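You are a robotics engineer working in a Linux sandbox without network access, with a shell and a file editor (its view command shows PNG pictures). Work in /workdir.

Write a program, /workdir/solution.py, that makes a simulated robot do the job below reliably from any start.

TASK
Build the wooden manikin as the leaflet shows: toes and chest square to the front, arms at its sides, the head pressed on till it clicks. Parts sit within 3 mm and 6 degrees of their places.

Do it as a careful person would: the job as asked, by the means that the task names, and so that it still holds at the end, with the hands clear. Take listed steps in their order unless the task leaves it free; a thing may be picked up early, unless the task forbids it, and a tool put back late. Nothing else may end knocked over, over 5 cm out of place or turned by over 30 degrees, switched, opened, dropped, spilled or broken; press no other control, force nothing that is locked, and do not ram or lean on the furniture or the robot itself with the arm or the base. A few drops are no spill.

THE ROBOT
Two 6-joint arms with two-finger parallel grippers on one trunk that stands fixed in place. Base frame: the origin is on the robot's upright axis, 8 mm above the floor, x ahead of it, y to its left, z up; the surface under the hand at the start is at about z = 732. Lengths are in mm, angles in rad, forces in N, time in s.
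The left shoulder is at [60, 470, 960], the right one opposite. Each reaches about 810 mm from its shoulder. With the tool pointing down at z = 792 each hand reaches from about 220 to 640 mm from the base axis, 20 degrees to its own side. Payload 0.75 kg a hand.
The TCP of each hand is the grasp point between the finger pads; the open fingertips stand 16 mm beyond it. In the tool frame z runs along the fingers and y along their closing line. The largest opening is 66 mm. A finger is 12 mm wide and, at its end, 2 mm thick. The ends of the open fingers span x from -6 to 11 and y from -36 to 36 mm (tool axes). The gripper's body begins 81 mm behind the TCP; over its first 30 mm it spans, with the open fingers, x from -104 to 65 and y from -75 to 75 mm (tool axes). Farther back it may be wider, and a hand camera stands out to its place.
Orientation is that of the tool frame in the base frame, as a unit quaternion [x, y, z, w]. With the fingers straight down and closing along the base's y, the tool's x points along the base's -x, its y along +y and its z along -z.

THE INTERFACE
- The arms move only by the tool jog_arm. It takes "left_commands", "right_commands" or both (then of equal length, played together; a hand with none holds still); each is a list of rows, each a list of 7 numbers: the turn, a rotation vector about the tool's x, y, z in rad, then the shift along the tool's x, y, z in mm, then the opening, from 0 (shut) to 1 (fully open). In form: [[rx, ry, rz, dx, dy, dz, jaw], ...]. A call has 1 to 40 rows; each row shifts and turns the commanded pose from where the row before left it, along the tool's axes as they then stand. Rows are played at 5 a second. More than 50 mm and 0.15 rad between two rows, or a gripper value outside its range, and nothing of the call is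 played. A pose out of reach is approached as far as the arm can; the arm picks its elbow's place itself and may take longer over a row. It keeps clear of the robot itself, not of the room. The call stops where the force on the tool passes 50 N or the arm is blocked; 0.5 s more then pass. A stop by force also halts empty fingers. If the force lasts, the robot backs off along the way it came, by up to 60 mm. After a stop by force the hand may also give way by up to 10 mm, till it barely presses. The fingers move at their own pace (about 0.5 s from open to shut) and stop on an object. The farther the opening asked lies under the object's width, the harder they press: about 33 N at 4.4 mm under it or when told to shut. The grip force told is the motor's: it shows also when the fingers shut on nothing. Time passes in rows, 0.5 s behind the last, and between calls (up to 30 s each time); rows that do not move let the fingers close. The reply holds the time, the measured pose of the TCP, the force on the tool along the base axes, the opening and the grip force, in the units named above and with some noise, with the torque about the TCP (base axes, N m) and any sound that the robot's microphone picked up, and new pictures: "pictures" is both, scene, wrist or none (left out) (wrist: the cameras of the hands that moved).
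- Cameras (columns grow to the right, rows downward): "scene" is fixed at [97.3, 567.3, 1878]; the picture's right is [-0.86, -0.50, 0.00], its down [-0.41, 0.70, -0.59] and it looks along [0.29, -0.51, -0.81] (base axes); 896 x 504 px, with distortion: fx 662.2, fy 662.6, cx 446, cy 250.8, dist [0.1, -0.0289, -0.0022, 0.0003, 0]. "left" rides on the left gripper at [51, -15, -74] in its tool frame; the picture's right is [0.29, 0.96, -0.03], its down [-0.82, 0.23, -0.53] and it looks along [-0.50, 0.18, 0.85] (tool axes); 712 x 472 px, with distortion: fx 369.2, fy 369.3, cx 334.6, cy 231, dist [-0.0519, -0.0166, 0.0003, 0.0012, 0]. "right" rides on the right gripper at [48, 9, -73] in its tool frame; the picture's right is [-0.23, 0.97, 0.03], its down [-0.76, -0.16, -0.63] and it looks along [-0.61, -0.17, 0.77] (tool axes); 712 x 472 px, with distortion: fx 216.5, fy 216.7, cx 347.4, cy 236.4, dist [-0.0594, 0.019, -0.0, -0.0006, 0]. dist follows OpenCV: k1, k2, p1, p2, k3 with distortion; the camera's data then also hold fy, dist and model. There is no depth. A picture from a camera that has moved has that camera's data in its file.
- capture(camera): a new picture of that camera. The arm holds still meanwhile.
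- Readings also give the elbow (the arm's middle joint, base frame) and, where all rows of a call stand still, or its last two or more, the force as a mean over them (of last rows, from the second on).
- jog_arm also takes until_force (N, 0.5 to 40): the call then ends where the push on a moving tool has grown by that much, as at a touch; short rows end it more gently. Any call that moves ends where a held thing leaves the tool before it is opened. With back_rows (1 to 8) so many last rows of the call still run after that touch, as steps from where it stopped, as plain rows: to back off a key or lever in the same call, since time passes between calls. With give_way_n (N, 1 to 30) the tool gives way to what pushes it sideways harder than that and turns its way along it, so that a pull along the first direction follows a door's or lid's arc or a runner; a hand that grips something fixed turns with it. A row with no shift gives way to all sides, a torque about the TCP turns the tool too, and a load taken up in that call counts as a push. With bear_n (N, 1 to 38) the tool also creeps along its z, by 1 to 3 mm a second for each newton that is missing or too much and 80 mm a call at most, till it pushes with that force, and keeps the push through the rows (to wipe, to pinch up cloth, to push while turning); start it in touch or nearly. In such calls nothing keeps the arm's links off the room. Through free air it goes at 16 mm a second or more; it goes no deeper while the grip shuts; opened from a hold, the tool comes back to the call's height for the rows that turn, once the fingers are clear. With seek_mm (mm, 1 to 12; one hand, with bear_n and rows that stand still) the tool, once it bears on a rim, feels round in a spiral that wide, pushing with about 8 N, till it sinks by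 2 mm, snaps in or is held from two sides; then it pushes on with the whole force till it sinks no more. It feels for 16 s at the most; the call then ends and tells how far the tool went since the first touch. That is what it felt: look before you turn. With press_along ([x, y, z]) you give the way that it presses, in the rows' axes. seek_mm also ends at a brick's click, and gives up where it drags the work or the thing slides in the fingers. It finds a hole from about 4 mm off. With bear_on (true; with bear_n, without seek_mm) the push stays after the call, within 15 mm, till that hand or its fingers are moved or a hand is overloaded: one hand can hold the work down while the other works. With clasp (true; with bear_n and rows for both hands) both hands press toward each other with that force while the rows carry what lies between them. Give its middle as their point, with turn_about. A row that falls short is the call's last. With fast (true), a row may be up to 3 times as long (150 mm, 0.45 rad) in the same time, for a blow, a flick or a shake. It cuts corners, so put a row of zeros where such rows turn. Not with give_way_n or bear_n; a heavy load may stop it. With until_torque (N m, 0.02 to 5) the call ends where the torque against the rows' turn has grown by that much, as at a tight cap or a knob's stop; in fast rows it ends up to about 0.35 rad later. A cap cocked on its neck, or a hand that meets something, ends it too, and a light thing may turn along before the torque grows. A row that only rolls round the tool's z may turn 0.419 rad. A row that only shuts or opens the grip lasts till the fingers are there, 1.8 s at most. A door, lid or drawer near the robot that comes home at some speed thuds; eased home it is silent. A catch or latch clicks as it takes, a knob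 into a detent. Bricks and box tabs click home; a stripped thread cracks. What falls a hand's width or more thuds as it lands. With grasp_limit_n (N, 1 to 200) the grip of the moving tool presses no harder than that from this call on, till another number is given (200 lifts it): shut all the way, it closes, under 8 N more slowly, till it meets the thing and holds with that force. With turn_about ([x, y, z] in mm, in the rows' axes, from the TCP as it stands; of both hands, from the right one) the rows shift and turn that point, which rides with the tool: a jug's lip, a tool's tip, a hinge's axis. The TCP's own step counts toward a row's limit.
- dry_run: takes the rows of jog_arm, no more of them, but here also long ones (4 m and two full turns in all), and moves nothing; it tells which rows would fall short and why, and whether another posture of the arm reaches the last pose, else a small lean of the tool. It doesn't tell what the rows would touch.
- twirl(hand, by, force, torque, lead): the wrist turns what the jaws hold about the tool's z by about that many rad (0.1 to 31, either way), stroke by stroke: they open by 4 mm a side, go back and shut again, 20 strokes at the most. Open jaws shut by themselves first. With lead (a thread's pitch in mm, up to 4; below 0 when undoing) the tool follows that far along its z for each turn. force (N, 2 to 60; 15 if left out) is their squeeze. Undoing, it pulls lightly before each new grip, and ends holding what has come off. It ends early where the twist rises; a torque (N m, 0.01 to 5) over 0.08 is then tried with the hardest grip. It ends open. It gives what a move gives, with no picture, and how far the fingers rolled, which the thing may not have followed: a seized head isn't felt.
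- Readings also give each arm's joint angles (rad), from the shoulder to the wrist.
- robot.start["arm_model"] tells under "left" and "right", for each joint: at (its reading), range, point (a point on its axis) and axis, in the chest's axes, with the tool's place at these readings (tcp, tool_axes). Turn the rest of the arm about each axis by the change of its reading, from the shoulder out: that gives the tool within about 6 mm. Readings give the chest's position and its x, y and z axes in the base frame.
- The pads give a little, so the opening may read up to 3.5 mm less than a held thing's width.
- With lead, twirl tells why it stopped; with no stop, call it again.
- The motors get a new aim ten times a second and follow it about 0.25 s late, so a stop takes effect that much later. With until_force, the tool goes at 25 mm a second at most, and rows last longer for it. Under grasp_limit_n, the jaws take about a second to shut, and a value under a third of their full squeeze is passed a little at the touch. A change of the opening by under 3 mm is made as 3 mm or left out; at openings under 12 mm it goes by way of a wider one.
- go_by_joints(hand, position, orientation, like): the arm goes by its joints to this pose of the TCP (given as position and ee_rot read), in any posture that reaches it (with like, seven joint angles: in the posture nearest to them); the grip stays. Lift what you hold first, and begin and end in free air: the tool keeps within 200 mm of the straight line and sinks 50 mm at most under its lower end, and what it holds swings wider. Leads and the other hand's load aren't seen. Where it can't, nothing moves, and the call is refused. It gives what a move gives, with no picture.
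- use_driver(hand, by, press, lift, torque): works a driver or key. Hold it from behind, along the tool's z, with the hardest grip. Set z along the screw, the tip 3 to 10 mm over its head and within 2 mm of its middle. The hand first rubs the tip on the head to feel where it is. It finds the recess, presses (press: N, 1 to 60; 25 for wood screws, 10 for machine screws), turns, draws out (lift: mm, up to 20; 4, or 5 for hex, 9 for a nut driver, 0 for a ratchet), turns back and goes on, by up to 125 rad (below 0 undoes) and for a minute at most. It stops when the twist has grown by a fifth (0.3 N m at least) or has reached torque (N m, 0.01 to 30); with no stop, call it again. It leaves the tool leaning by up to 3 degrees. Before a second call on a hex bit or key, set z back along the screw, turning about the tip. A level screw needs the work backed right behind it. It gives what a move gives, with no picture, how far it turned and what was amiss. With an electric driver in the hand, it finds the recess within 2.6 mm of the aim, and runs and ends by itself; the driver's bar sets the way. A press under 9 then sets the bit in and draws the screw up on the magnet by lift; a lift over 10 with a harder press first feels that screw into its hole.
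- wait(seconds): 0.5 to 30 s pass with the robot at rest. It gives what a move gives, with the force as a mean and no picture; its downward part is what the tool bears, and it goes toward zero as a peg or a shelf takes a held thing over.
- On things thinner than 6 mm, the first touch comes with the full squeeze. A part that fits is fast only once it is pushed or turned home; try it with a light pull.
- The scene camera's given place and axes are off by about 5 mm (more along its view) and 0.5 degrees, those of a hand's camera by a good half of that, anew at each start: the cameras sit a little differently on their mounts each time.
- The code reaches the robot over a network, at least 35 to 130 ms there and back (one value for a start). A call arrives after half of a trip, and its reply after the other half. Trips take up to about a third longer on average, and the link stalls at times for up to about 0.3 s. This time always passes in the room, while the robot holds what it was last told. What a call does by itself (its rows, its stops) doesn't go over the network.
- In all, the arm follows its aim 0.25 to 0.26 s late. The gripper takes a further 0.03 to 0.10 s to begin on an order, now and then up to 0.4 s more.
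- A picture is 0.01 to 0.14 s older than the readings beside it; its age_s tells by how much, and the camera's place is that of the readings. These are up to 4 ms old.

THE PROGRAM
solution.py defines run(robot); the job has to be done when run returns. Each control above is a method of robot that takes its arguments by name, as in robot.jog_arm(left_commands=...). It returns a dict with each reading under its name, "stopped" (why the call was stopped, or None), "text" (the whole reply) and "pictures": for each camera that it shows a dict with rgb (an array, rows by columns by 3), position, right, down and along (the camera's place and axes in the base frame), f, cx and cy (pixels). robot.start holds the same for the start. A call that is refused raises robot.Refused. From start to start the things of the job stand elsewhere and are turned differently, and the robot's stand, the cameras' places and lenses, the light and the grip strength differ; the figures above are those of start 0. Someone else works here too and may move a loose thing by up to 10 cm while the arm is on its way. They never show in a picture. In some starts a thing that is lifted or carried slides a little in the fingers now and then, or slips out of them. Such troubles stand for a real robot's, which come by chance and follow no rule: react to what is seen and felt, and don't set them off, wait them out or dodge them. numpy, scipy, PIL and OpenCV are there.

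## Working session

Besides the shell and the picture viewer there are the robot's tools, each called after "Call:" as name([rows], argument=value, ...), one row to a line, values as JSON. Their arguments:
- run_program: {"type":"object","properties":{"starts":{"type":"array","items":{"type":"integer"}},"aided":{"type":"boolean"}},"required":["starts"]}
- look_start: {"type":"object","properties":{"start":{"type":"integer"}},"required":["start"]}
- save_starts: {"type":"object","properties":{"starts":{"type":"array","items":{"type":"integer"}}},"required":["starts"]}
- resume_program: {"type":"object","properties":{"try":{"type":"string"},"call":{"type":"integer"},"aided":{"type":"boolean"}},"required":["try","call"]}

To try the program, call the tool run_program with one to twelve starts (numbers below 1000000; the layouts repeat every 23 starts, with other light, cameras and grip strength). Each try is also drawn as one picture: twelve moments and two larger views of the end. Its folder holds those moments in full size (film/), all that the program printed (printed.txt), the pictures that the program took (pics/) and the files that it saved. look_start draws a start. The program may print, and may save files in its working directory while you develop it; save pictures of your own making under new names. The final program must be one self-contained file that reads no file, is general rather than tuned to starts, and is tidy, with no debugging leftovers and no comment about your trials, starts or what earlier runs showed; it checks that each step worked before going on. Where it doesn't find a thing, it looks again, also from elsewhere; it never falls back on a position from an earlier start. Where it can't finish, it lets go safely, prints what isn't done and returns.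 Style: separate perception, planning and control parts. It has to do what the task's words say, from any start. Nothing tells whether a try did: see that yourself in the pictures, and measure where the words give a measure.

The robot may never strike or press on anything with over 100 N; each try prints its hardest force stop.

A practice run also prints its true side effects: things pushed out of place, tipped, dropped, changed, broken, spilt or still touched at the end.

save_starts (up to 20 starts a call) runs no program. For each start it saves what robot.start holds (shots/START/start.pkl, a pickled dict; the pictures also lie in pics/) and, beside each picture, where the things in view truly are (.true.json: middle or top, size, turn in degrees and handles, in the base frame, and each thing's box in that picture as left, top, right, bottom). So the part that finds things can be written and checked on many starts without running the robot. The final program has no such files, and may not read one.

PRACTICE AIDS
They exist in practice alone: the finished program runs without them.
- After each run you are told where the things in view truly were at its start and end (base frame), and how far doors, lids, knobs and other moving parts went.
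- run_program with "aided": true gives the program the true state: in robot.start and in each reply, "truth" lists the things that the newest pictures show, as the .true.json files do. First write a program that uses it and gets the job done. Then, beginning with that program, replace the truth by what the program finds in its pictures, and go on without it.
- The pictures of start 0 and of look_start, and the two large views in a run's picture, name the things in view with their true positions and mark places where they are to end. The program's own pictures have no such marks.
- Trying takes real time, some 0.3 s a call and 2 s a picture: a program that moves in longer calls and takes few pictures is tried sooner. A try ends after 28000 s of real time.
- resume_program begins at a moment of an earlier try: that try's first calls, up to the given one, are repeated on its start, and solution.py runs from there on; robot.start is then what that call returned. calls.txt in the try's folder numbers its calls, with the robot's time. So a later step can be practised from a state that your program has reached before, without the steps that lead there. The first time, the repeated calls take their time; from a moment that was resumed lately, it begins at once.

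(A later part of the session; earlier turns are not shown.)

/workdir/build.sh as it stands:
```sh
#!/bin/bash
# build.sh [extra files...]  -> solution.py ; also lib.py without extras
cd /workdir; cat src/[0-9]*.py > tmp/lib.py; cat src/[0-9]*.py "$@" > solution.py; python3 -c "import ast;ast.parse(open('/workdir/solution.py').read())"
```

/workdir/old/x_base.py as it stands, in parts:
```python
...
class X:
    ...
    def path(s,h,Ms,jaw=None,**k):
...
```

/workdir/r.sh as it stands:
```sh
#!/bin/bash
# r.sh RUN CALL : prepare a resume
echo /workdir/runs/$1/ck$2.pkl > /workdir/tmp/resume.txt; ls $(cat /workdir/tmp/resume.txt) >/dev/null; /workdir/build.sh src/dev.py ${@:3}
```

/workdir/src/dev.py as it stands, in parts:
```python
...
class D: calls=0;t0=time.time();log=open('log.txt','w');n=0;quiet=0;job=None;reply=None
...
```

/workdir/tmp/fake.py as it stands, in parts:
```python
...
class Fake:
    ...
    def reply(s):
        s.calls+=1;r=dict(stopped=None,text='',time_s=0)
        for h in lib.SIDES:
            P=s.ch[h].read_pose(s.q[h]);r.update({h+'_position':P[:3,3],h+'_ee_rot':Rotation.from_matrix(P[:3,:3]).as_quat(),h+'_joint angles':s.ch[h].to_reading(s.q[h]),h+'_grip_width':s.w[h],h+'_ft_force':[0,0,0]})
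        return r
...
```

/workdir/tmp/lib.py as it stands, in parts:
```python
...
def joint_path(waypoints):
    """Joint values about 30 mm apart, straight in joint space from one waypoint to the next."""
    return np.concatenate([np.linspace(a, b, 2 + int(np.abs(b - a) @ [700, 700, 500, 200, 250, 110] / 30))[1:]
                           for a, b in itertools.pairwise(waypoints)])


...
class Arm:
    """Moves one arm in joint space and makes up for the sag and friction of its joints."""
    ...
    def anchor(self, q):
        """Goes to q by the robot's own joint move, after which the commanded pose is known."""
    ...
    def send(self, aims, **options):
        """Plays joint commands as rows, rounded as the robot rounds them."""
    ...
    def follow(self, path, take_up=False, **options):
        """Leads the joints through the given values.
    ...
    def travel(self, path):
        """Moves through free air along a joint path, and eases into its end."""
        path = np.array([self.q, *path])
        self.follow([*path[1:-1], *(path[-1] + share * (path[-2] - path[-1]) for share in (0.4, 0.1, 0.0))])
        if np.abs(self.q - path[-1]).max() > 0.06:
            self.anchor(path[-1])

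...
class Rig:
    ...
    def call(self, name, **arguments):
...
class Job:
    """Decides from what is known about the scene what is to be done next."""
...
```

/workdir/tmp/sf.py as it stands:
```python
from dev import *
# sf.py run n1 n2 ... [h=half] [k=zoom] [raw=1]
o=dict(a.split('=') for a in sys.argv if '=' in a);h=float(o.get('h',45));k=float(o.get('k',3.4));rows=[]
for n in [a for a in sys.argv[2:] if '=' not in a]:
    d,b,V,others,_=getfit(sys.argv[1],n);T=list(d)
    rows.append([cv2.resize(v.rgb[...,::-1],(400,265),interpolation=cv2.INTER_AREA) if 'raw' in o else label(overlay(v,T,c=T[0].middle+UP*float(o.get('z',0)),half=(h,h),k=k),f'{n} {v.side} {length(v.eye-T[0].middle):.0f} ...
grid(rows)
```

```bash
cd /workdir && cut -c1-170 runs/027_start0/log.txt | head -150
```

```text
 216 GRASP shin left cost 2.0 w16.8 at [407. 156. 769.] dir [ 0.51  0.02 -0.86] -> Step(name='shin', side=-1)
 225   fit 1 grasp ll shin s0.63 n257 r[-0.   0.1 -0.3] d[ 0.1  1.2 -0.4]
 229   fit 2 grasp lll shin s0.63 n387 r[-0.2  0.   0.3] d[-0.2 -0.7  0.5]
 232  closed 15.70 err [1.85 0.8  0.03]
 250   fit 3 locate_held lrr shin s0.73 n246 r[ 1.3  1.4 -0.9] d[-0.1 -1.1  0.2]
 250   fit 4 locate_on_seat lrr plinth s0.77 n855 r[ 0.  0. -1.] d[-0.2  1.5  0.4]
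 250   fit 5 locate_on_seat lrr shin s0.69 n245 r[ 0.2  0.2 -0.2] d[-0.3  0.1  0.7] plinth s0.76 n850 r[-0.   0.  -0.1] d[ 0.1 -0.1 -0.1]
 250  measured h144.4 a3.4 turn-0.3 tilt2.2 rise 133.14
 261  aimed h136.3 a2.0 turn0.3 tilt0.7
 274  lowered True h3.4 a0.1 turn0.1 tilt0.0 [-3.   7.   3.1]
 288   fit 6 locate_held lrr shin s0.60 n220 r[-0.  -0.3  1.7] d[ 0.4  0.1 -0.7]
 288   fit 7 locate_on_seat lrr plinth s0.75 n994 r[0.  0.  0.7] d[ 0.2 -0.4  0.1]
 288   fit 8 locate_on_seat lrr shin s0.58 n222 r[-0.1  0.1  0. ] d[-0.6  0.5  0.3] plinth s0.75 n996 r[0.1 0.1 0. ] d[ 0.  -0.1  0. ]
 288  measured h3.0 a0.4 turn1.1 tilt0.5 rise 133.14
 298  aimed h3.0 a0.1 turn0.1 tilt0.7
 301  lowered True h0.3 a0.8 turn-0.2 tilt0.1 [-2.6  2.7  1. ]
 316   fit 9 locate_on_seat lrr plinth s0.68 n1093 r[0.  0.  0.1] d[ 0.  -0.8  0.1]
 316   fit 10 locate_on_seat lrr shin s0.59 n334 r[-0.3 -0.2  0.1] d[ 0.4 -1.1  0.1] plinth s0.69 n1094 r[-0.1  0.   0. ] d[-0.  -0.1 -0. ]
 316 PLACED shin -1 h0.4 a0.3 turn-0.2 tilt0.4 771s
 316 CHECKPOINT 955.70 771s cpu 7s
 319 GRASP shin right cost 1.1 w16.8 at [ 450. -216.  780.] dir [ 0.32 -0.39 -0.86] -> Step(name='shin', side=1)
 328   fit 11 grasp rr shin s0.67 n246 r[ 0.1 -0.2  0.8] d[-0.2  0.1  0. ]
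 332   fit 12 grasp rrr shin s0.66 n375 r[ 0.  -0.1 -1. ] d[ 0.1 -0.1 -0. ]
 339  closed 16.00 err [ 0.56  0.52 -0.11]
 356   fit 13 locate_held rll shin s0.66 n260 r[-1.3  0.3  0.4] d[ 0.4  0.6 -0.3]
 356   fit 14 locate_on_seat rll plinth s0.69 n499 r[0.  0.  0.1] d[-1.   0.1  0. ]
 356   fit 15 locate_on_seat rll shin s0.62 n262 r[ 0.   0.1 -1.7] d[-0.1 -0.6  0.7] plinth s0.67 n499 r[-0.2  0.  -0. ] d[ 0.   0.2 -0.4]
 356  measured h145.6 a1.6 turn-1.2 tilt1.4 rise 133.14
 357  aimed h137.0 a0.2 turn0.2 tilt0.2
 370  lowered True h4.2 a0.3 turn0.1 tilt0.1 [3.2 1.5 2.7]
 382   fit 16 locate_held rll shin s0.59 n228 r[-1.  -0.4  1.5] d[ 0.5 -0.5  0.1]
 382   fit 17 locate_on_seat rll plinth s0.67 n898 r[0.  0.  0.9] d[-0.3  0.1  0.1]
 382   fit 18 locate_on_seat rll shin s0.58 n229 r[-0.   0.3  0.3] d[-0.1 -0.   0.1] plinth s0.69 n900 r[-0.3 -0.  -0. ] d[ 0.  -0.   0.1]
 382  measured h3.3 a0.8 turn1.0 tilt1.0 rise 133.14
 386  aimed h2.6 a0.4 turn0.2 tilt0.4
 393  lowered True h0.8 a0.3 turn0.1 tilt0.2 [3.1 0.  7.7]
 409   fit 19 locate_on_seat rll plinth s0.60 n1073 r[ 0.   0.  -0.4] d[-0.3 -0.3  0.2]
 409   fit 20 locate_on_seat rll shin s0.55 n326 r[-0.1 -0.1 -0.5] d[-0.4 -0.9 -0.1] plinth s0.61 n1074 r[-0.2 -0.1 -0. ] d[0.1 0.1 0.1]
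 409 PLACED shin 1 h0.4 a0.5 turn0.1 tilt0.2 1156s
 409 CHECKPOINT 1219.40 1156s cpu 10s
 413 GRASP thigh left cost 1.8 w21.8 at [605.  31. 779.] dir [ 0.52 -0.38 -0.77] -> Step(name='thigh', side=-1)
 421   fit 21 grasp ll thigh s0.66 n236 r[ 0.3 -0.4  2. ] d[-0.2  1.1  0.4]
 425   fit 22 grasp lll thigh s0.68 n341 r[ 0.2  0.1 -0.4] d[ 0.1 -0.1 -0.3]
 429  closed 20.20 err [-0.5   0.58 -0.52]
 445   fit 23 locate_held lrr thigh s0.75 n227 r[0.2 0.4 2.7] d[ 0.1  0.3 -0.2]
 445   fit 24 locate_on_seat lrr plinth s0.76 n234 r[ 0.   0.  -0.3] d[0.1 0.7 0. ]
 445   fit 25 locate_on_seat lrr thigh s0.75 n226 r[ 0.   0.  -0.6] d[0.1 0.1 0.1] plinth s0.76 n233 r[ 0.  0. -0.] d[-0.  -0.1 -0. ]
 445  measured h88.0 a0.4 turn-0.0 tilt0.4 rise 75.65
 456  aimed h78.5 a0.8 turn-0.0 tilt0.6
 464  lowered True h2.8 a1.0 turn-0.0 tilt0.2 [-0.9  1.   1.6]
 476   fit 26 locate_held lrr thigh s0.67 n197 r[-0.1  0.3  0.8] d[-0.3  0.1  1.1]
 476   fit 27 locate_on_seat lrr plinth s0.75 n711 r[ 0.   0.  -0.2] d[ 0.1 -0.4 -0.1]
 476   fit 28 locate_on_seat lrr thigh s0.65 n197 r[ 0.3 -0.  -1. ] d[ 0.1  0.2 -0.1] plinth s0.75 n709 r[ 0.1 -0.   0. ] d[-0.1  0.3  0.1]
 476  measured h2.3 a1.5 turn0.0 tilt0.6 rise 75.65
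 486  aimed h0.1 a0.3 turn0.0 tilt0.5
 486  lowered True h0.1 a0.3 turn0.0 tilt0.5 [ 3.4 -2.2  7.1]
 500   fit 29 locate_on_seat lrr plinth s0.73 n667 r[ 0.   0.  -0.2] d[ 0.2 -0.4 -0.2]
 500   fit 30 locate_on_seat lrr thigh s0.71 n293 r[ 0.6 -0.2 -0.1] d[ 0.2  0.7 -0. ] plinth s0.73 n667 r[ 0.1 -0.  -0. ] d[-0.   0.3  0. ]
 500 PLACED thigh -1 h0.4 a0.6 turn0.0 tilt0.1 1472s
 500 CHECKPOINT 1447.10 1472s cpu 15s
 503 GRASP thigh right cost 0.4 w21.7 at [ 610. -191.  779.] dir [ 0.31  0.15 -0.94] -> Step(name='thigh', side=1)
 511   fit 31 grasp rr thigh s0.77 n236 r[ 0.2  0.3 -3.6] d[-1.2 -0.5  0.4]
 515   fit 32 grasp rrr thigh s0.77 n358 r[ 0.   0.1 -0.1] d[-0.2  0.1  0.1]
 518  closed 19.80 err [1.93 1.06 0.21]
 536   fit 33 locate_held rll thigh s0.74 n235 r[-0.3 -0.2 -5.2] d[ 0.3  0.6 -0.1]
 536   fit 34 locate_on_seat rll plinth s0.70 n466 r[0.  0.  0.5] d[-0.4 -0.7 -0.2]
 536   fit 35 locate_on_seat rll thigh s0.71 n235 r[-0.2  0.  -1.1] d[ 0.1  0.2 -0.3] plinth s0.70 n463 r[-0.1  0.   0. ] d[-0.  -0.1  0. ]
 536  measured h85.9 a1.7 turn0.0 tilt0.6 rise 75.65
 547  aimed h78.9 a1.3 turn0.0 tilt0.5
 556  lowered True h4.7 a0.1 turn-0.0 tilt0.2 [-4.1 -3.3  0.2]
 571   fit 36 locate_held rll thigh s0.65 n179 r[-0.9 -0.3 -1.8] d[ 0.1 -1.2  1.1]
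 571   fit 37 locate_on_seat rll plinth s0.64 n568 r[ 0.   0.  -0.4] d[0.  0.  0.1]
 571   fit 38 locate_on_seat rll thigh s0.55 n182 r[ 0.6  0.5 -1. ] d[-0.   0.5 -1.2] plinth s0.67 n568 r[-0.3 -0.1 -0. ] d[ 0.1 -0.   0.1]
 571  measured h3.0 a0.9 turn0.0 tilt0.5 rise 75.65
 573  aimed h2.7 a0.2 turn0.0 tilt0.5
 574  lowered True h0.1 a0.5 turn0.0 tilt0.2 [3.6 0.2 2.5]
 591   fit 39 locate_on_seat rll plinth s0.72 n619 r[ 0.   0.  -0.1] d[-0.3 -0.  -0.1]
 591   fit 40 locate_on_seat rll thigh s0.59 n301 r[-0.  -0.2  0.6] d[ 0.  -0.1  0.3] plinth s0.72 n620 r[-0.1 -0.   0. ] d[ 0.1 -0.  -0.1]
 591 PLACED thigh 1 h0.6 a0.3 turn0.0 tilt0.2 1815s
 591 CHECKPOINT 1730.30 1815s cpu 19s
 595 GRASP hip left cost 5.9 w45.4 at [543.  -0. 761.] dir [ 0.55 -0.34 -0.76] -> Step(name='hip', side=0)
 604   fit 41 grasp ll hip s0.66 n361 r[-0.2  0.1 -0.9] d[-0.5  0.1  0.4]
 608   fit 42 grasp lll hip s0.66 n509 r[-0.  -0.   0.4] d[0.1 0.3 0.2]
 612  closed 46.10 err [1.04 1.85 0.64]
 629   fit 43 locate_held lrr hip s0.78 n417 r[0.5 0.2 0.4] d[ 1.3 -0.7  0.4]
 629   fit 44 locate_on_seat lrr plinth s0.83 n479 r[ 0.   0.  -0.4] d[-0.9  1.   0.2]
 629   fit 45 locate_on_seat lrr hip s0.75 n414 r[-0.  -0.   0.3] d[-0.3 -0.   0.6] plinth s0.81 n487 r[-0. -0. -0.] d[ 1.  -0.4 -0.3]
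 629  measured h27.4 a2.9 turn0.2 tilt0.7 rise 16.12
 640  aimed h19.3 a0.8 turn-0.2 tilt0.0
 641  lowered False h21.7 a3.1 turn-0.2 tilt1.2 [ 0.1 -0.7  0.4]
 654   fit 46 locate_held lrr hip s0.69 n421 r[-1.7 -4.   0.7] d[ 1.5 -0.9 -0.4]
 654   fit 47 locate_on_seat lrr plinth s0.76 n255 r[ 0.   0.  -0.3] d[-1.4  0.3  0.2]
 654   fit 48 locate_on_seat lrr hip s0.69 n423 r[-0.  -0.1 -0.1] d[-0.3  0.2 -0. ] plinth s0.75 n265 r[-0.2 -0.1 -0. ] d[ 0.6 -0.5  0. ]
 654  measured h20.7 a4.8 turn0.7 tilt5.4 rise 16.12
 658  aimed h19.7 a0.5 turn-0.2 tilt0.2
 664  lowered True h3.7 a0.5 turn-0.3 tilt0.2 [-2.   6.3  0.2]
 677   fit 49 locate_held lrr hip s0.72 n408 r[-1.4 -3.4  0.4] d[ 1.3 -0.4  0.7]
 677   fit 50 locate_on_seat lrr plinth s0.87 n430 r[0.  0.  0.1] d[0.1 0.1 0. ]
 677   fit 51 locate_on_seat lrr hip s0.72 n407 r[-0.1 -0.1  0.4] d[ 0.1 -0.1  0.2] plinth s0.86 n430 r[0.1 0.1 0. ] d[ 0.1 -0.  -0.1]
 677  measured h3.3 a0.2 turn0.7 tilt3.5 rise 16.12
 683  aimed h4.1 a0.5 turn-0.4 tilt0.2
 687  lowered True h1.9 a1.3 turn-0.2 tilt0.4 [-2.   3.5  2.3]
 701   fit 52 locate_on_seat lrr plinth s0.84 n423 r[ 0.  0. -0.] d[-0.4 -0.2 -0. ]
 701   fit 53 locate_on_seat lrr hip s0.68 n480 r[-0.2 -0.5 -1.1] d[-0.7  1.3 -1.4] plinth s0.84 n419 r[ 0.2  0.1 -0. ] d[ 0.1 -0.2  0. ]
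 701 PLACED hip 0 h0.5 a0.6 turn-1.2 tilt0.9 2195s
 701 CHECKPOINT 2014.20 2195s cpu 24s
 705 GRASP waist left cost 6.5 w22.0 at [527.  87. 751.] dir [ 0.63  0.14 -0.77] -> Step(name='waist', side=0)
 713   fit 54 grasp ll waist s0.75 n160 r[ 0.2 -0.3  1.7] d[-1.1  0.7  0.4]
 717   fit 55 grasp lll waist s0.74 n228 r[ 0.4 -0.4 -0.1] d[-0.1  0.1  0.2]
 724  closed 20.20 err [-0.17 -0.46 -0.29]
 742   fit 56 locate_held lrr waist s0.91 n130 r[-0.3 -0.5 -0.2] d[-0.3 -0.3  0.2]
 742   fit 57 locate_on_seat lrr plinth s0.82 n290 r[0.  0.  0.2] d[-0.2 -0.3  0. ]
 742   fit 58 locate_on_seat lrr waist s0.90 n129 r[-0.1 -0.   0.1] d[-0.   0.1  0. ] hip s0.67 n460 r[0.8 0.8 0.2] d[ 0.5  0.1 -0.1]
 742  measured h86.3 a2.8 turn-0.0 tilt0.2 rise 76.70
 747  aimed h79.5 a0.4 turn0.0 tilt0.3
 754  lowered True h2.9 a1.7 turn-0.0 tilt0.3 [-6.6  7.7 -0.6]
 767   fit 59 locate_held lrr waist s0.74 n116 r[-0.   0.6 -0.7] d[-0.  -0.2 -0.2]
 767   fit 60 locate_on_seat lrr plinth s0.81 n307 r[ 0.   0.  -0.1] d[-0.3 -0.1  0. ]
 767   fit 61 locate_on_seat lrr waist s0.72 n119 r[ 0.1 -0.2 -0.1] d[ 0.3 -0.3 -0.3] hip s0.66 n373 r[-0.7 -1.4  1.9] d[ 0.2 -0.2  0.1]
 767  measured h2.3 a0.2 turn0.0 tilt0.3 rise 76.70
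 767  aimed h2.3 a0.2 turn0.0 tilt0.3
 768  lowered True h0.4 a1.3 turn0.0 tilt0.2 [ 7.6 -8.1 -0.7]
 782   fit 62 locate_on_seat lrr plinth s0.83 n313 r[ 0.   0.  -0.1] d[0.1 0.4 0. ]
 782   fit 63 locate_on_seat lrr waist s0.75 n178 r[0.2 0.4 0. ] d[ 1.7 -0.8 -1.3] hip s0.66 n451 r[0.6 1.4 0.7] d[-0.   0.2 -0.2]
 782 PLACED waist 0 h-0.7 a0.1 turn0.0 tilt0.3 2556s
 782 CHECKPOINT 2237.00 2556s cpu 27s
 786 GRASP chest left cost 7.0 w36.4 at [541. 174. 769.] dir [ 0.65  0.04 -0.76] -> Step(name='chest', side=0)
 796   fit 64 grasp ll chest s0.55 n380 r[-1.1  1.   0.1] d[-2.2 -0.2  0.9]
 800   fit 65 grasp lll chest s0.58 n567 r[-0.1  0.3  0.2] d[-0.1  0.1  0.1]
 806  closed 34.60 err [-0.66  0.1   0.44]
 826   fit 66 locate_held lrr chest s0.63 n378 r[-0.3 -1.7 -0.9] d[ 1.  -0.7  0.5]
 826   fit 67 locate_on_seat lrr plinth s0.94 n34 r[ 0.  0. -0.] d[ 0.3 -0.1 -0. ]
 826   fit 68 locate_on_seat lrr chest s0.63 n377 r[-0.3 -0.1  0.4] d[ 0.1 -0.2 -0. ] hip s0.83 n196 r[0. 0. 3.] d[-0.1  0.7  0.2]
 826  measured h70.1 a2.6 turn-0.9 tilt1.5 rise 61.47
 837  aimed h63.1 a1.7 turn-0.3 tilt0.6
 843  lowered True h3.9 a1.7 turn-0.6 tilt0.2 [ 0.2 -0.8  2.5]
 856   fit 69 locate_held lrr chest s0.67 n355 r[-1.1 -0.9  1.6] d[ 0.3 -1.   0.1]
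 856   fit 70 locate_on_seat lrr plinth s0.88 n144 r[ 0.   0.  -0.1] d[-0.7 -0.2 -0. ]
 856   fit 71 locate_on_seat lrr chest s0.65 n353 r[ 0.1 -0.1 -0. ] d[ 0.   0.3 -0.3] hip s0.63 n245 r[ 0.3 -0.  -3.9] d[-0.1  0.3  0.5]
 856  measured h3.0 a0.4 turn1.1 tilt1.3 rise 61.47
 861  aimed h3.2 a0.4 turn-0.3 tilt0.1
 863  lowered True h-1.0 a1.3 turn-0.3 tilt0.1 [ 6.1 -8.3  0.1]
 877   fit 72 locate_on_seat lrr plinth s0.88 n216 r[0.  0.  0.3] d[ 0.2 -0.1 -0. ]
 877   fit 73 locate_on_seat lrr chest s0.59 n510 r[-0.2  0.1  0.6] d[ 1.6 -0.7  0.3] hip s0.61 n281 r[-0.4 -0.  -1.2] d[ 0.5 -0.3 -0.4]
 877 PLACED chest 0 h-0.2 a0.6 turn0.0 tilt0.2 2974s
 877 CHECKPOINT 2487.60 2974s cpu 31s
 880 GRASP arm left cost 9.1 w25.2 at [644. 125. 866.] dir [ 0.77  0.12 -0.63] -> (-215, 90, 120.0)
 889   fit 74 grasp ll arm s0.68 n230 r[ 1.2 -0.2  5.3] d[-0.6  1.  -0. ]
 893   fit 75 grasp lll arm s0.66 n346 r[-0.1  0.  -0.1] d[-0.3  0.4  0.1]
 897 EXC Trouble('the fingers closed to 12 mm on the arm, which is 25 mm wide') advance:2129 fetch:2059 grasp:1862
```

```bash
cd /workdir && ls runs/027_start0/pics | head -5; ls runs/027_start0/pics | wc -l; sed -n '1,3p;215,320p' runs/027_start0/calls.txt | awk '{printf "%s:%s%.1f ", $1, substr($4,1,1), $2-p; p=$2}'; cat > tmp/tm.py <<'E'
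import sys,os,glob,numpy as np
r='/workdir/runs/'+sys.argv[1]
C=[l.split() for l in open(r+'/calls.txt') if l[0].isdigit()]
cap=[(int(c[0]),float(c[1])) for c in C if c[3]=='capture']
P=sorted(os.path.getmtime(f) for f in glob.glob(r+'/pics/*.png'))
n=min(len(cap),len(P)-3);cap=np.array(cap[-n:]);P=np.array(P[-n:])
A=np.c_[np.diff(cap,axis=0),np.ones(n-1)];b=np.diff(P)
for s in (slice(0,50),slice(60,None)):
  if len(b[s])>5: print(n,np.linalg.lstsq(A[s],b[s],rcond=None)[0].round(2),'per call, per sim s, per picture')
E
echo; python3 tmp/tm.py 027_start0; python3 tmp/tm.py 026_start0;  python3 tmp/tm.py 026_start4; python3 tmp/tm.py 023_start0
```

```text
262_left.json
262_left.png
267_left.json
267_left.png
272_left.json
194
1:g1.6 2:g1.6 3:j8.0 215:j679.3 216:j1.0 217:j11.4 218:j8.6 219:w1.0 220:c0.1 221:j1.1 222:j8.6 223:j2.3 224:w1.2 225:c0.0 226:j2.1 227:j1.9 228:w1.1 229:c0.0 230:j2.0 231:j0.8 232:j1.3 233:j2.8 234:w1.0 235:c0.1 236:j8.6 237:j2.1 238:j1.5 239:w1.1 240:c0.0 241:j8.8 242:j7.3 243:w1.1 244:c0.0 245:j8.9 246:j2.9 247:w1.0 248:c0.1 249:j8.6 250:j5.1 251:j2.0 252:j0.8 253:j0.7 254:j0.8 255:j0.7 256:j0.8 257:j0.7 258:j0.8 259:j0.7 260:j0.8 261:j0.7 262:j1.2 263:j1.2 264:j0.9 265:j0.9 266:j1.0 267:j2.6 268:j2.5 269:j2.6 270:j2.5 271:j2.6 272:j2.7 273:j2.6 274:j1.4 275:w1.1 276:c0.0 277:j8.8 278:j5.4 279:w1.0 280:c0.0 281:j9.0 282:j8.5 283:j8.5 284:j2.2 285:w1.0 286:c0.1 287:j8.6 288:j2.7 289:j0.9 290:j0.8 291:j0.7 292:j0.8 293:j0.7 294:j0.8 295:j0.7 296:j0.8 297:j0.8 298:j0.7 299:j1.0 300:j0.7 301:j0.7 302:j1.2 303:j4.0 304:w1.0 305:c0.0 306:j8.8 307:j8.6 308:j0.7 309:w1.0 310:c0.1 311:j9.0 312:j7.5 313:w1.1 314:c0.0 315:j8.6 316:j6.9 317:j8.8 318:j5.7 319:j1.2 320:j9.1 
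94 [0. 0. 0.] per call, per sim s, per picture
94 [0. 0. 0.] per call, per sim s, per picture
65 [0. 0. 0.] per call, per sim s, per picture
65 [0. 0. 0.] per call, per sim s, per picture
38 [0. 0. 0.] per call, per sim s, per picture
```

```bash
cd /workdir/tmp && python3 sf.py 027_start0 75 73 h=60 k=2.6 z=-10
```

```text
(no output)
```

View /workdir/tmp/m1.png

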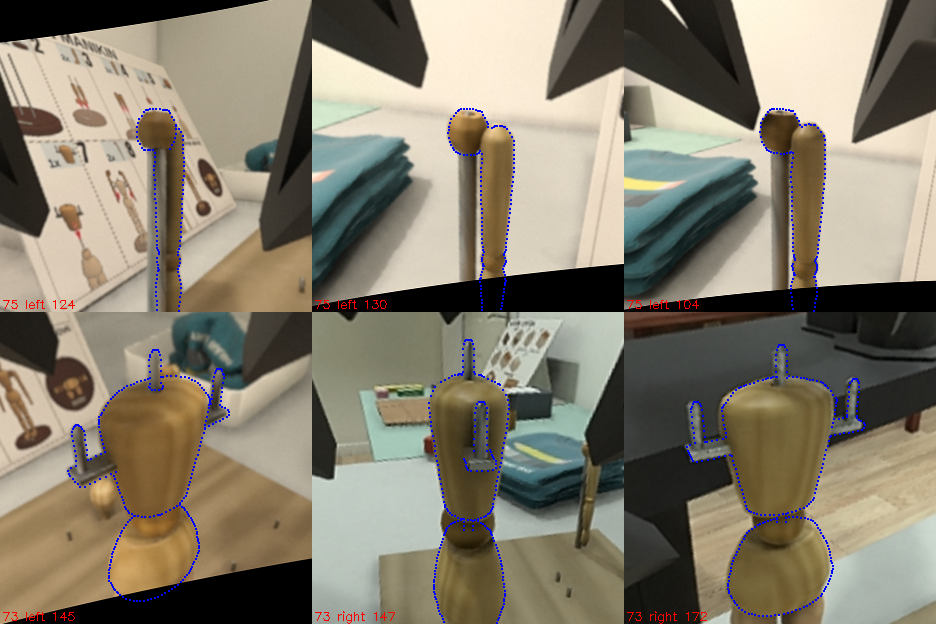

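```bash
cd /workdir && cat > src/e13.py <<'E'
def _run(robot):
    job=Job(robot);rig=job.rig;l,r=rig.arms
    def T(name,f):
        t=time.time();s=D.reply['time_s'] if D.reply else 0;f();print(name,round(time.time()-t,2),'sim',round(D.reply.get('time_s',s)-s,1))
    for k in range(2):
        T('wait.5',lambda:rig.call('wait',seconds=.5));T('wait10',lambda:rig.call('wait',seconds=10))
    for c in('left','right','left'):
        T('cap',lambda:rig.call('capture',camera=c));T('wait.5',lambda:rig.call('wait',seconds=.5))
    T('rows',lambda:l.send([l.aim]*40))
    q0=l.q.copy();q1=q0+[-.5,.3,-.5,.8,-.3,1.5]
    for q in(q1,q0): T('go',lambda:l.travel(joint_path([l.q,q])));print((l.q-q)*1e3)
    Arm.ROW_SHIFT,Arm.ROW_TURN=140,.42
    for n in (16,10,6):
      for q in(q1,q0):
        u=np.linspace(0,1,n+1)[1:];u=u*u*(3-2*u)
        T('fast',lambda:l.follow(l.q+np.outer(u,q-l.q),fast=True));print(n,(l.q-q)*1e3);rig.call('wait',seconds=.5);print((l.q-q)*1e3)
    print(D.reply['text'])
E
./r.sh 026_start0 214 src/e13.py
```

```text
(no output)
```

Call:
resume_program(try="026_start0", call=214)

```text
start 0: the program ran to its end; ended at 713 s after 5 calls; force stops 0; side effects: none; picture: runs/028_start0/film.png
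truly, at the start (base frame, mm): manikin plinth middle [421.0, -61.0, 818.0], turned -104.0 degrees; manikin shin middle [391.0, 151.0, 761.0], turned -43.0 degrees; manikin thigh middle [598.0, 37.0, 772.0], turned 158.0 degrees; manikin shin middle [454.0, -206.0, 771.0], turned 115.0 degrees; manikin thigh middle [604.0, -185.0, 772.0], turned 153.0 degrees; hip block middle [536.0, 5.0, 798.0], turned 74.0 degrees; waist ball middle [519.0, 92.0, 750.0], turned -75.0 degrees; chest block middle [532.0, 179.0, 767.0], turned -41.0 degrees; manikin arm middle [636.0, 127.0, 811.0], turned -99.0 degrees; manikin arm middle [552.0, -270.0, 811.0], turned -99.0 degrees; manikin head middle [558.0, -166.0, 765.0], turned 160.0 degrees; manikin board middle [511.0, -72.0, 802.0], turned -99.0 degrees
truly, at the end (base frame, mm): manikin plinth middle [421.0, -61.0, 818.0], turned -104.0 degrees; manikin shin middle [391.0, 151.0, 761.0], turned -43.0 degrees; manikin thigh middle [598.0, 37.0, 772.0], turned 158.0 degrees; manikin shin middle [454.0, -206.0, 771.0], turned 115.0 degrees; manikin thigh middle [604.0, -185.0, 772.0], turned 153.0 degrees; hip block middle [536.0, 5.0, 798.0], turned 74.0 degrees; waist ball middle [519.0, 92.0, 750.0], turned -75.0 degrees; chest block middle [532.0, 179.0, 767.0], turned -41.0 degrees; manikin arm middle [636.0, 127.0, 811.0], turned -99.0 degrees; manikin arm middle [552.0, -270.0, 811.0], turned -99.0 degrees; manikin head middle [558.0, -166.0, 765.0], turned 160.0 degrees
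wait.5 0.64 sim 690.5
wait10 5.97 sim 10.5
wait.5 0.63 sim 1.0
wait10 5.89 sim 10.6
cap 0.6 sim 0.0
 219 EXC KeyError('time_s') T:2213
 219 END 14s
```

```bash
cd /workdir && sed -i "s/D.reply\['time_s'\] if/D.reply.get('time_s',0) if/; s/for k in range(2):/for k in range(0):/" src/e13.py && ./r.sh 026_start0 214 src/e13.py
```

```text
(no output)
```

Call:
resume_program(try="026_start0", call=214)

```text
start 0: the program ran to its end; ended at 744 s after 23 calls; force stops 0; side effects: none; picture: runs/029_start0/film.png
truly, at the start (base frame, mm): manikin plinth middle [421.0, -61.0, 818.0], turned -104.0 degrees; manikin shin middle [391.0, 151.0, 761.0], turned -43.0 degrees; manikin thigh middle [598.0, 37.0, 772.0], turned 158.0 degrees; manikin shin middle [454.0, -206.0, 771.0], turned 115.0 degrees; manikin thigh middle [604.0, -185.0, 772.0], turned 153.0 degrees; hip block middle [536.0, 5.0, 798.0], turned 74.0 degrees; waist ball middle [519.0, 92.0, 750.0], turned -75.0 degrees; chest block middle [532.0, 179.0, 767.0], turned -41.0 degrees; manikin arm middle [636.0, 127.0, 811.0], turned -99.0 degrees; manikin arm middle [552.0, -270.0, 811.0], turned -99.0 degrees; manikin head middle [558.0, -166.0, 765.0], turned 160.0 degrees; manikin board middle [511.0, -72.0, 802.0], turned -99.0 degrees
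truly, at the end (base frame, mm): manikin plinth middle [421.0, -61.0, 818.0], turned -104.0 degrees; manikin shin middle [391.0, 151.0, 761.0], turned -43.0 degrees; manikin thigh middle [598.0, 37.0, 772.0], turned 158.0 degrees; manikin shin middle [454.0, -206.0, 771.0], turned 115.0 degrees; manikin thigh middle [604.0, -185.0, 772.0], turned 153.0 degrees; hip block middle [536.0, 5.0, 798.0], turned 74.0 degrees; waist ball middle [519.0, 92.0, 750.0], turned -75.0 degrees; chest block middle [532.0, 179.0, 767.0], turned -41.0 degrees; manikin arm middle [636.0, 127.0, 811.0], turned -99.0 degrees; manikin arm middle [552.0, -270.0, 811.0], turned -99.0 degrees; manikin head middle [558.0, -166.0, 765.0], turned 160.0 degrees
cap 0.73 sim 0
wait.5 0.76 sim 690.5
cap 0.61 sim 0.0
wait.5 0.72 sim 691.6
cap 0.64 sim 0.0
wait.5 0.72 sim 692.7
rows 5.48 sim 8.6
go 6.51 sim 9.7
[ 0.57  1.72 -2.43 -4.34 -1.93 -2.59]
go 7.16 sim 9.7
[ 5.37  6.35 -3.35 -4.51  6.52 13.16]
fast 2.52 sim 3.8
16 [  6.77   2.35  -4.04 -14.05  -3.16   9.39]
[  6.21   2.28  -3.77 -13.06  -3.7   10.4 ]
fast 2.93 sim 3.7
16 [10.66  5.54 -2.18 -6.06  3.76 18.26]
[11.61  5.5  -2.15 -6.41  3.8  18.67]
fast 1.76 sim 2.5
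10 [  5.84   0.31  -7.35 -13.72   3.12  11.46]
[  5.63   0.84  -7.99 -13.33  -1.99  13.61]
fast 1.81 sim 2.5
10 [10.17  3.55 -1.86 -8.59  4.1  18.39]
[10.73  3.33 -1.71 -8.73  4.27 17.48]
fast 1.47 sim 2.1
6 [ 17.31  -3.15   9.1  -18.09 -14.72   4.86]
[ 13.78  -2.79   9.92  -9.41 -22.85   6.6 ]
fast 1.47 sim 2.1
6 [ 4.7   5.32 -4.17 -5.02  3.46 12.96]
[ 6.85  4.87 -3.18 -8.06  5.13  8.96]
time_s: 743.9
left_position: [303.3, 407.8, 1079.0]
left_ee_rot: [0.126, 0.989, -0.014, 0.077]
left_ft_force: [3.5, -1.7, 2.2]
left_mean force: [4.23, -1.48, 1.86]
left_wrist_torque: [0.02, -0.13, 0.0]
left_grip_width: 65.9
left_gripper_force: 0.2
left_joint angles: [0.241, -0.457, 0.0, 1.958, 0.01, 1.485, -0.012]
left_elbow: [-17.1, 488.9, 1255.0]
right_position: [302.6, -408.2, 1081.3]
right_ee_rot: [-0.127, 0.989, 0.011, 0.081]
right_ft_force: [0.2, 0.1, -2.5]
right_mean force: [-0.01, 0.17, -3.09]
right_wrist_torque: [0.03, -0.13, -0.02]
right_grip_width: 65.9
right_gripper_force: 0.1
right_joint angles: [0.246, -0.466, 0.0, 1.957, 0.003, 1.485, -0.009]
right_elbow: [-19.0, -490.1, 1255.1]
chest position: [-0.2, 0.1, 959.9]
chest axes: [[1.0, 0.0, 0.0], [0.0, 1.0, 0.0], [0.0, 0.0, 1.0]]
 237 END 39s
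```

```bash
cd /workdir && cat > src/e13.py <<'E'
def _run(robot):
    job=Job(robot);rig=job.rig;l,r=rig.arms
    np.set_printoptions(precision=1)
    q0=l.q.copy();q1=q0+[-.5,.3,-.5,.8,-.3,1.5]
    def fast(q,n=10):
        Arm.ROW_SHIFT,Arm.ROW_TURN=140,.42
        u=np.linspace(0,1,n+1)[1:];u=u*u*(3-2*u);l.follow(l.q+np.outer(u,q-l.q),fast=True)
        Arm.ROW_SHIFT,Arm.ROW_TURN=46,.14
    def probe(t):
        e=[]
        for s in(1,-1):
            l.follow(np.linspace(l.q,q1+s*.04,3)[1:].tolist()+np.linspace(q1+s*.04,q1,7)[1:].tolist()+0*q1);e.append((l.q-q1)*1e3)
        print(t,'mid',np.mean(e,0),'half',(e[0]-e[1])/2)
    fast(q1);probe('after explore')
    for k in range(2):
        t=D.reply['time_s'];l.anchor(q1);print('anchor',D.reply['time_s']-t,(l.q-q1)*1e3);probe('anchored')
    for k in range(3):
        fast(q0);fast(q1);probe('fast')
    for q in(q0,q1):
        t=D.reply['time_s'];l.anchor(q);print('anchor far',D.reply['time_s']-t,(l.q-q)*1e3)
    probe('anchored')
    for k in range(2):
        l.travel(np.linspace(l.q,q0,12));l.travel(np.linspace(l.q,q1,12));probe('slow')
E
./r.sh 026_start0 214 src/e13.py
```

```text
(no output)
```

Call:
resume_program(try="026_start0", call=214)

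```text
start 0: the program ran to its end; ended at 774 s after 33 calls; force stops 0; side effects: none; picture: runs/030_start0/film.png
truly, at the start (base frame, mm): manikin plinth middle [421.0, -61.0, 818.0], turned -104.0 degrees; manikin shin middle [391.0, 151.0, 761.0], turned -43.0 degrees; manikin thigh middle [598.0, 37.0, 772.0], turned 158.0 degrees; manikin shin middle [454.0, -206.0, 771.0], turned 115.0 degrees; manikin thigh middle [604.0, -185.0, 772.0], turned 153.0 degrees; hip block middle [536.0, 5.0, 798.0], turned 74.0 degrees; waist ball middle [519.0, 92.0, 750.0], turned -75.0 degrees; chest block middle [532.0, 179.0, 767.0], turned -41.0 degrees; manikin arm middle [636.0, 127.0, 811.0], turned -99.0 degrees; manikin arm middle [552.0, -270.0, 811.0], turned -99.0 degrees; manikin head middle [558.0, -166.0, 765.0], turned 160.0 degrees; manikin board middle [511.0, -72.0, 802.0], turned -99.0 degrees
truly, at the end (base frame, mm): manikin plinth middle [421.0, -61.0, 818.0], turned -104.0 degrees; manikin shin middle [391.0, 151.0, 761.0], turned -43.0 degrees; manikin thigh middle [598.0, 37.0, 772.0], turned 158.0 degrees; manikin shin middle [454.0, -206.0, 771.0], turned 115.0 degrees; manikin thigh middle [604.0, -185.0, 772.0], turned 153.0 degrees; hip block middle [536.0, 5.0, 798.0], turned 74.0 degrees; waist ball middle [519.0, 92.0, 750.0], turned -75.0 degrees; chest block middle [532.0, 179.0, 767.0], turned -41.0 degrees; manikin arm middle [636.0, 127.0, 811.0], turned -99.0 degrees; manikin arm middle [552.0, -270.0, 811.0], turned -99.0 degrees; manikin head middle [558.0, -166.0, 765.0], turned 160.0 degrees
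after explore mid [  3.1   3.2  -2.4 -10.7  -1.8   9.1] half [ 1.3  3.  -0.8 -3.3  0.1  2.7]
anchor 0.8000000000000682 [ 2.  -0.  -0.1 -7.1 -1.8  6.7]
anchored mid [ 0.3 -0.9  1.4 -7.1  1.4  3.7] half [ 1.   2.2  2.5  0.1 -1.  -1. ]
anchor 0.7000000000000455 [-0.4 -3.3  0.5 -6.7  3.3  7.2]
anchored mid [-1.1  0.4  1.2 -5.5  0.6  0.6] half [-3.7 -0.6  4.2  5.4 -0.4 -9.3]
fast mid [-0.1  1.   1.4 -6.9  0.7  1. ] half [ 2.3  4.4  0.7 -0.7 -2.2 -1.6]
fast mid [  0.5   2.5  -2.4 -10.9   1.8   4.6] half [ 1.7  0.9  1.1 -2.4 -0.2  1.7]
fast mid [ 1.2 -1.3  2.9 -7.2 -1.7  1.6] half [-0.8  0.2  2.5 -3.1 -0.6 -0.7]
anchor far 1.8999999999999773 [-2.1  5.8 -0.4  0.1 -0.3 -1.5]
anchor far 1.8000000000000682 [-0.3 -0.5  1.2 -2.   1.4 -0.1]
anchored mid [ 3.5 -0.   3.  -9.  -3.1  3. ] half [ 0.9  4.  -3.2 -2.1  1.7  2.1]
slow mid [ 2.6  1.2  0.3 -6.  -3.   4.8] half [ 1.3  2.9 -1.7  0.2 -1.   1.5]
slow mid [-0.5  0.6  3.4 -3.3 -2.  -3.1] half [ 1.5  4.8 -2.1  0.9 -1.7 -3.3]
 247 END 59s
```

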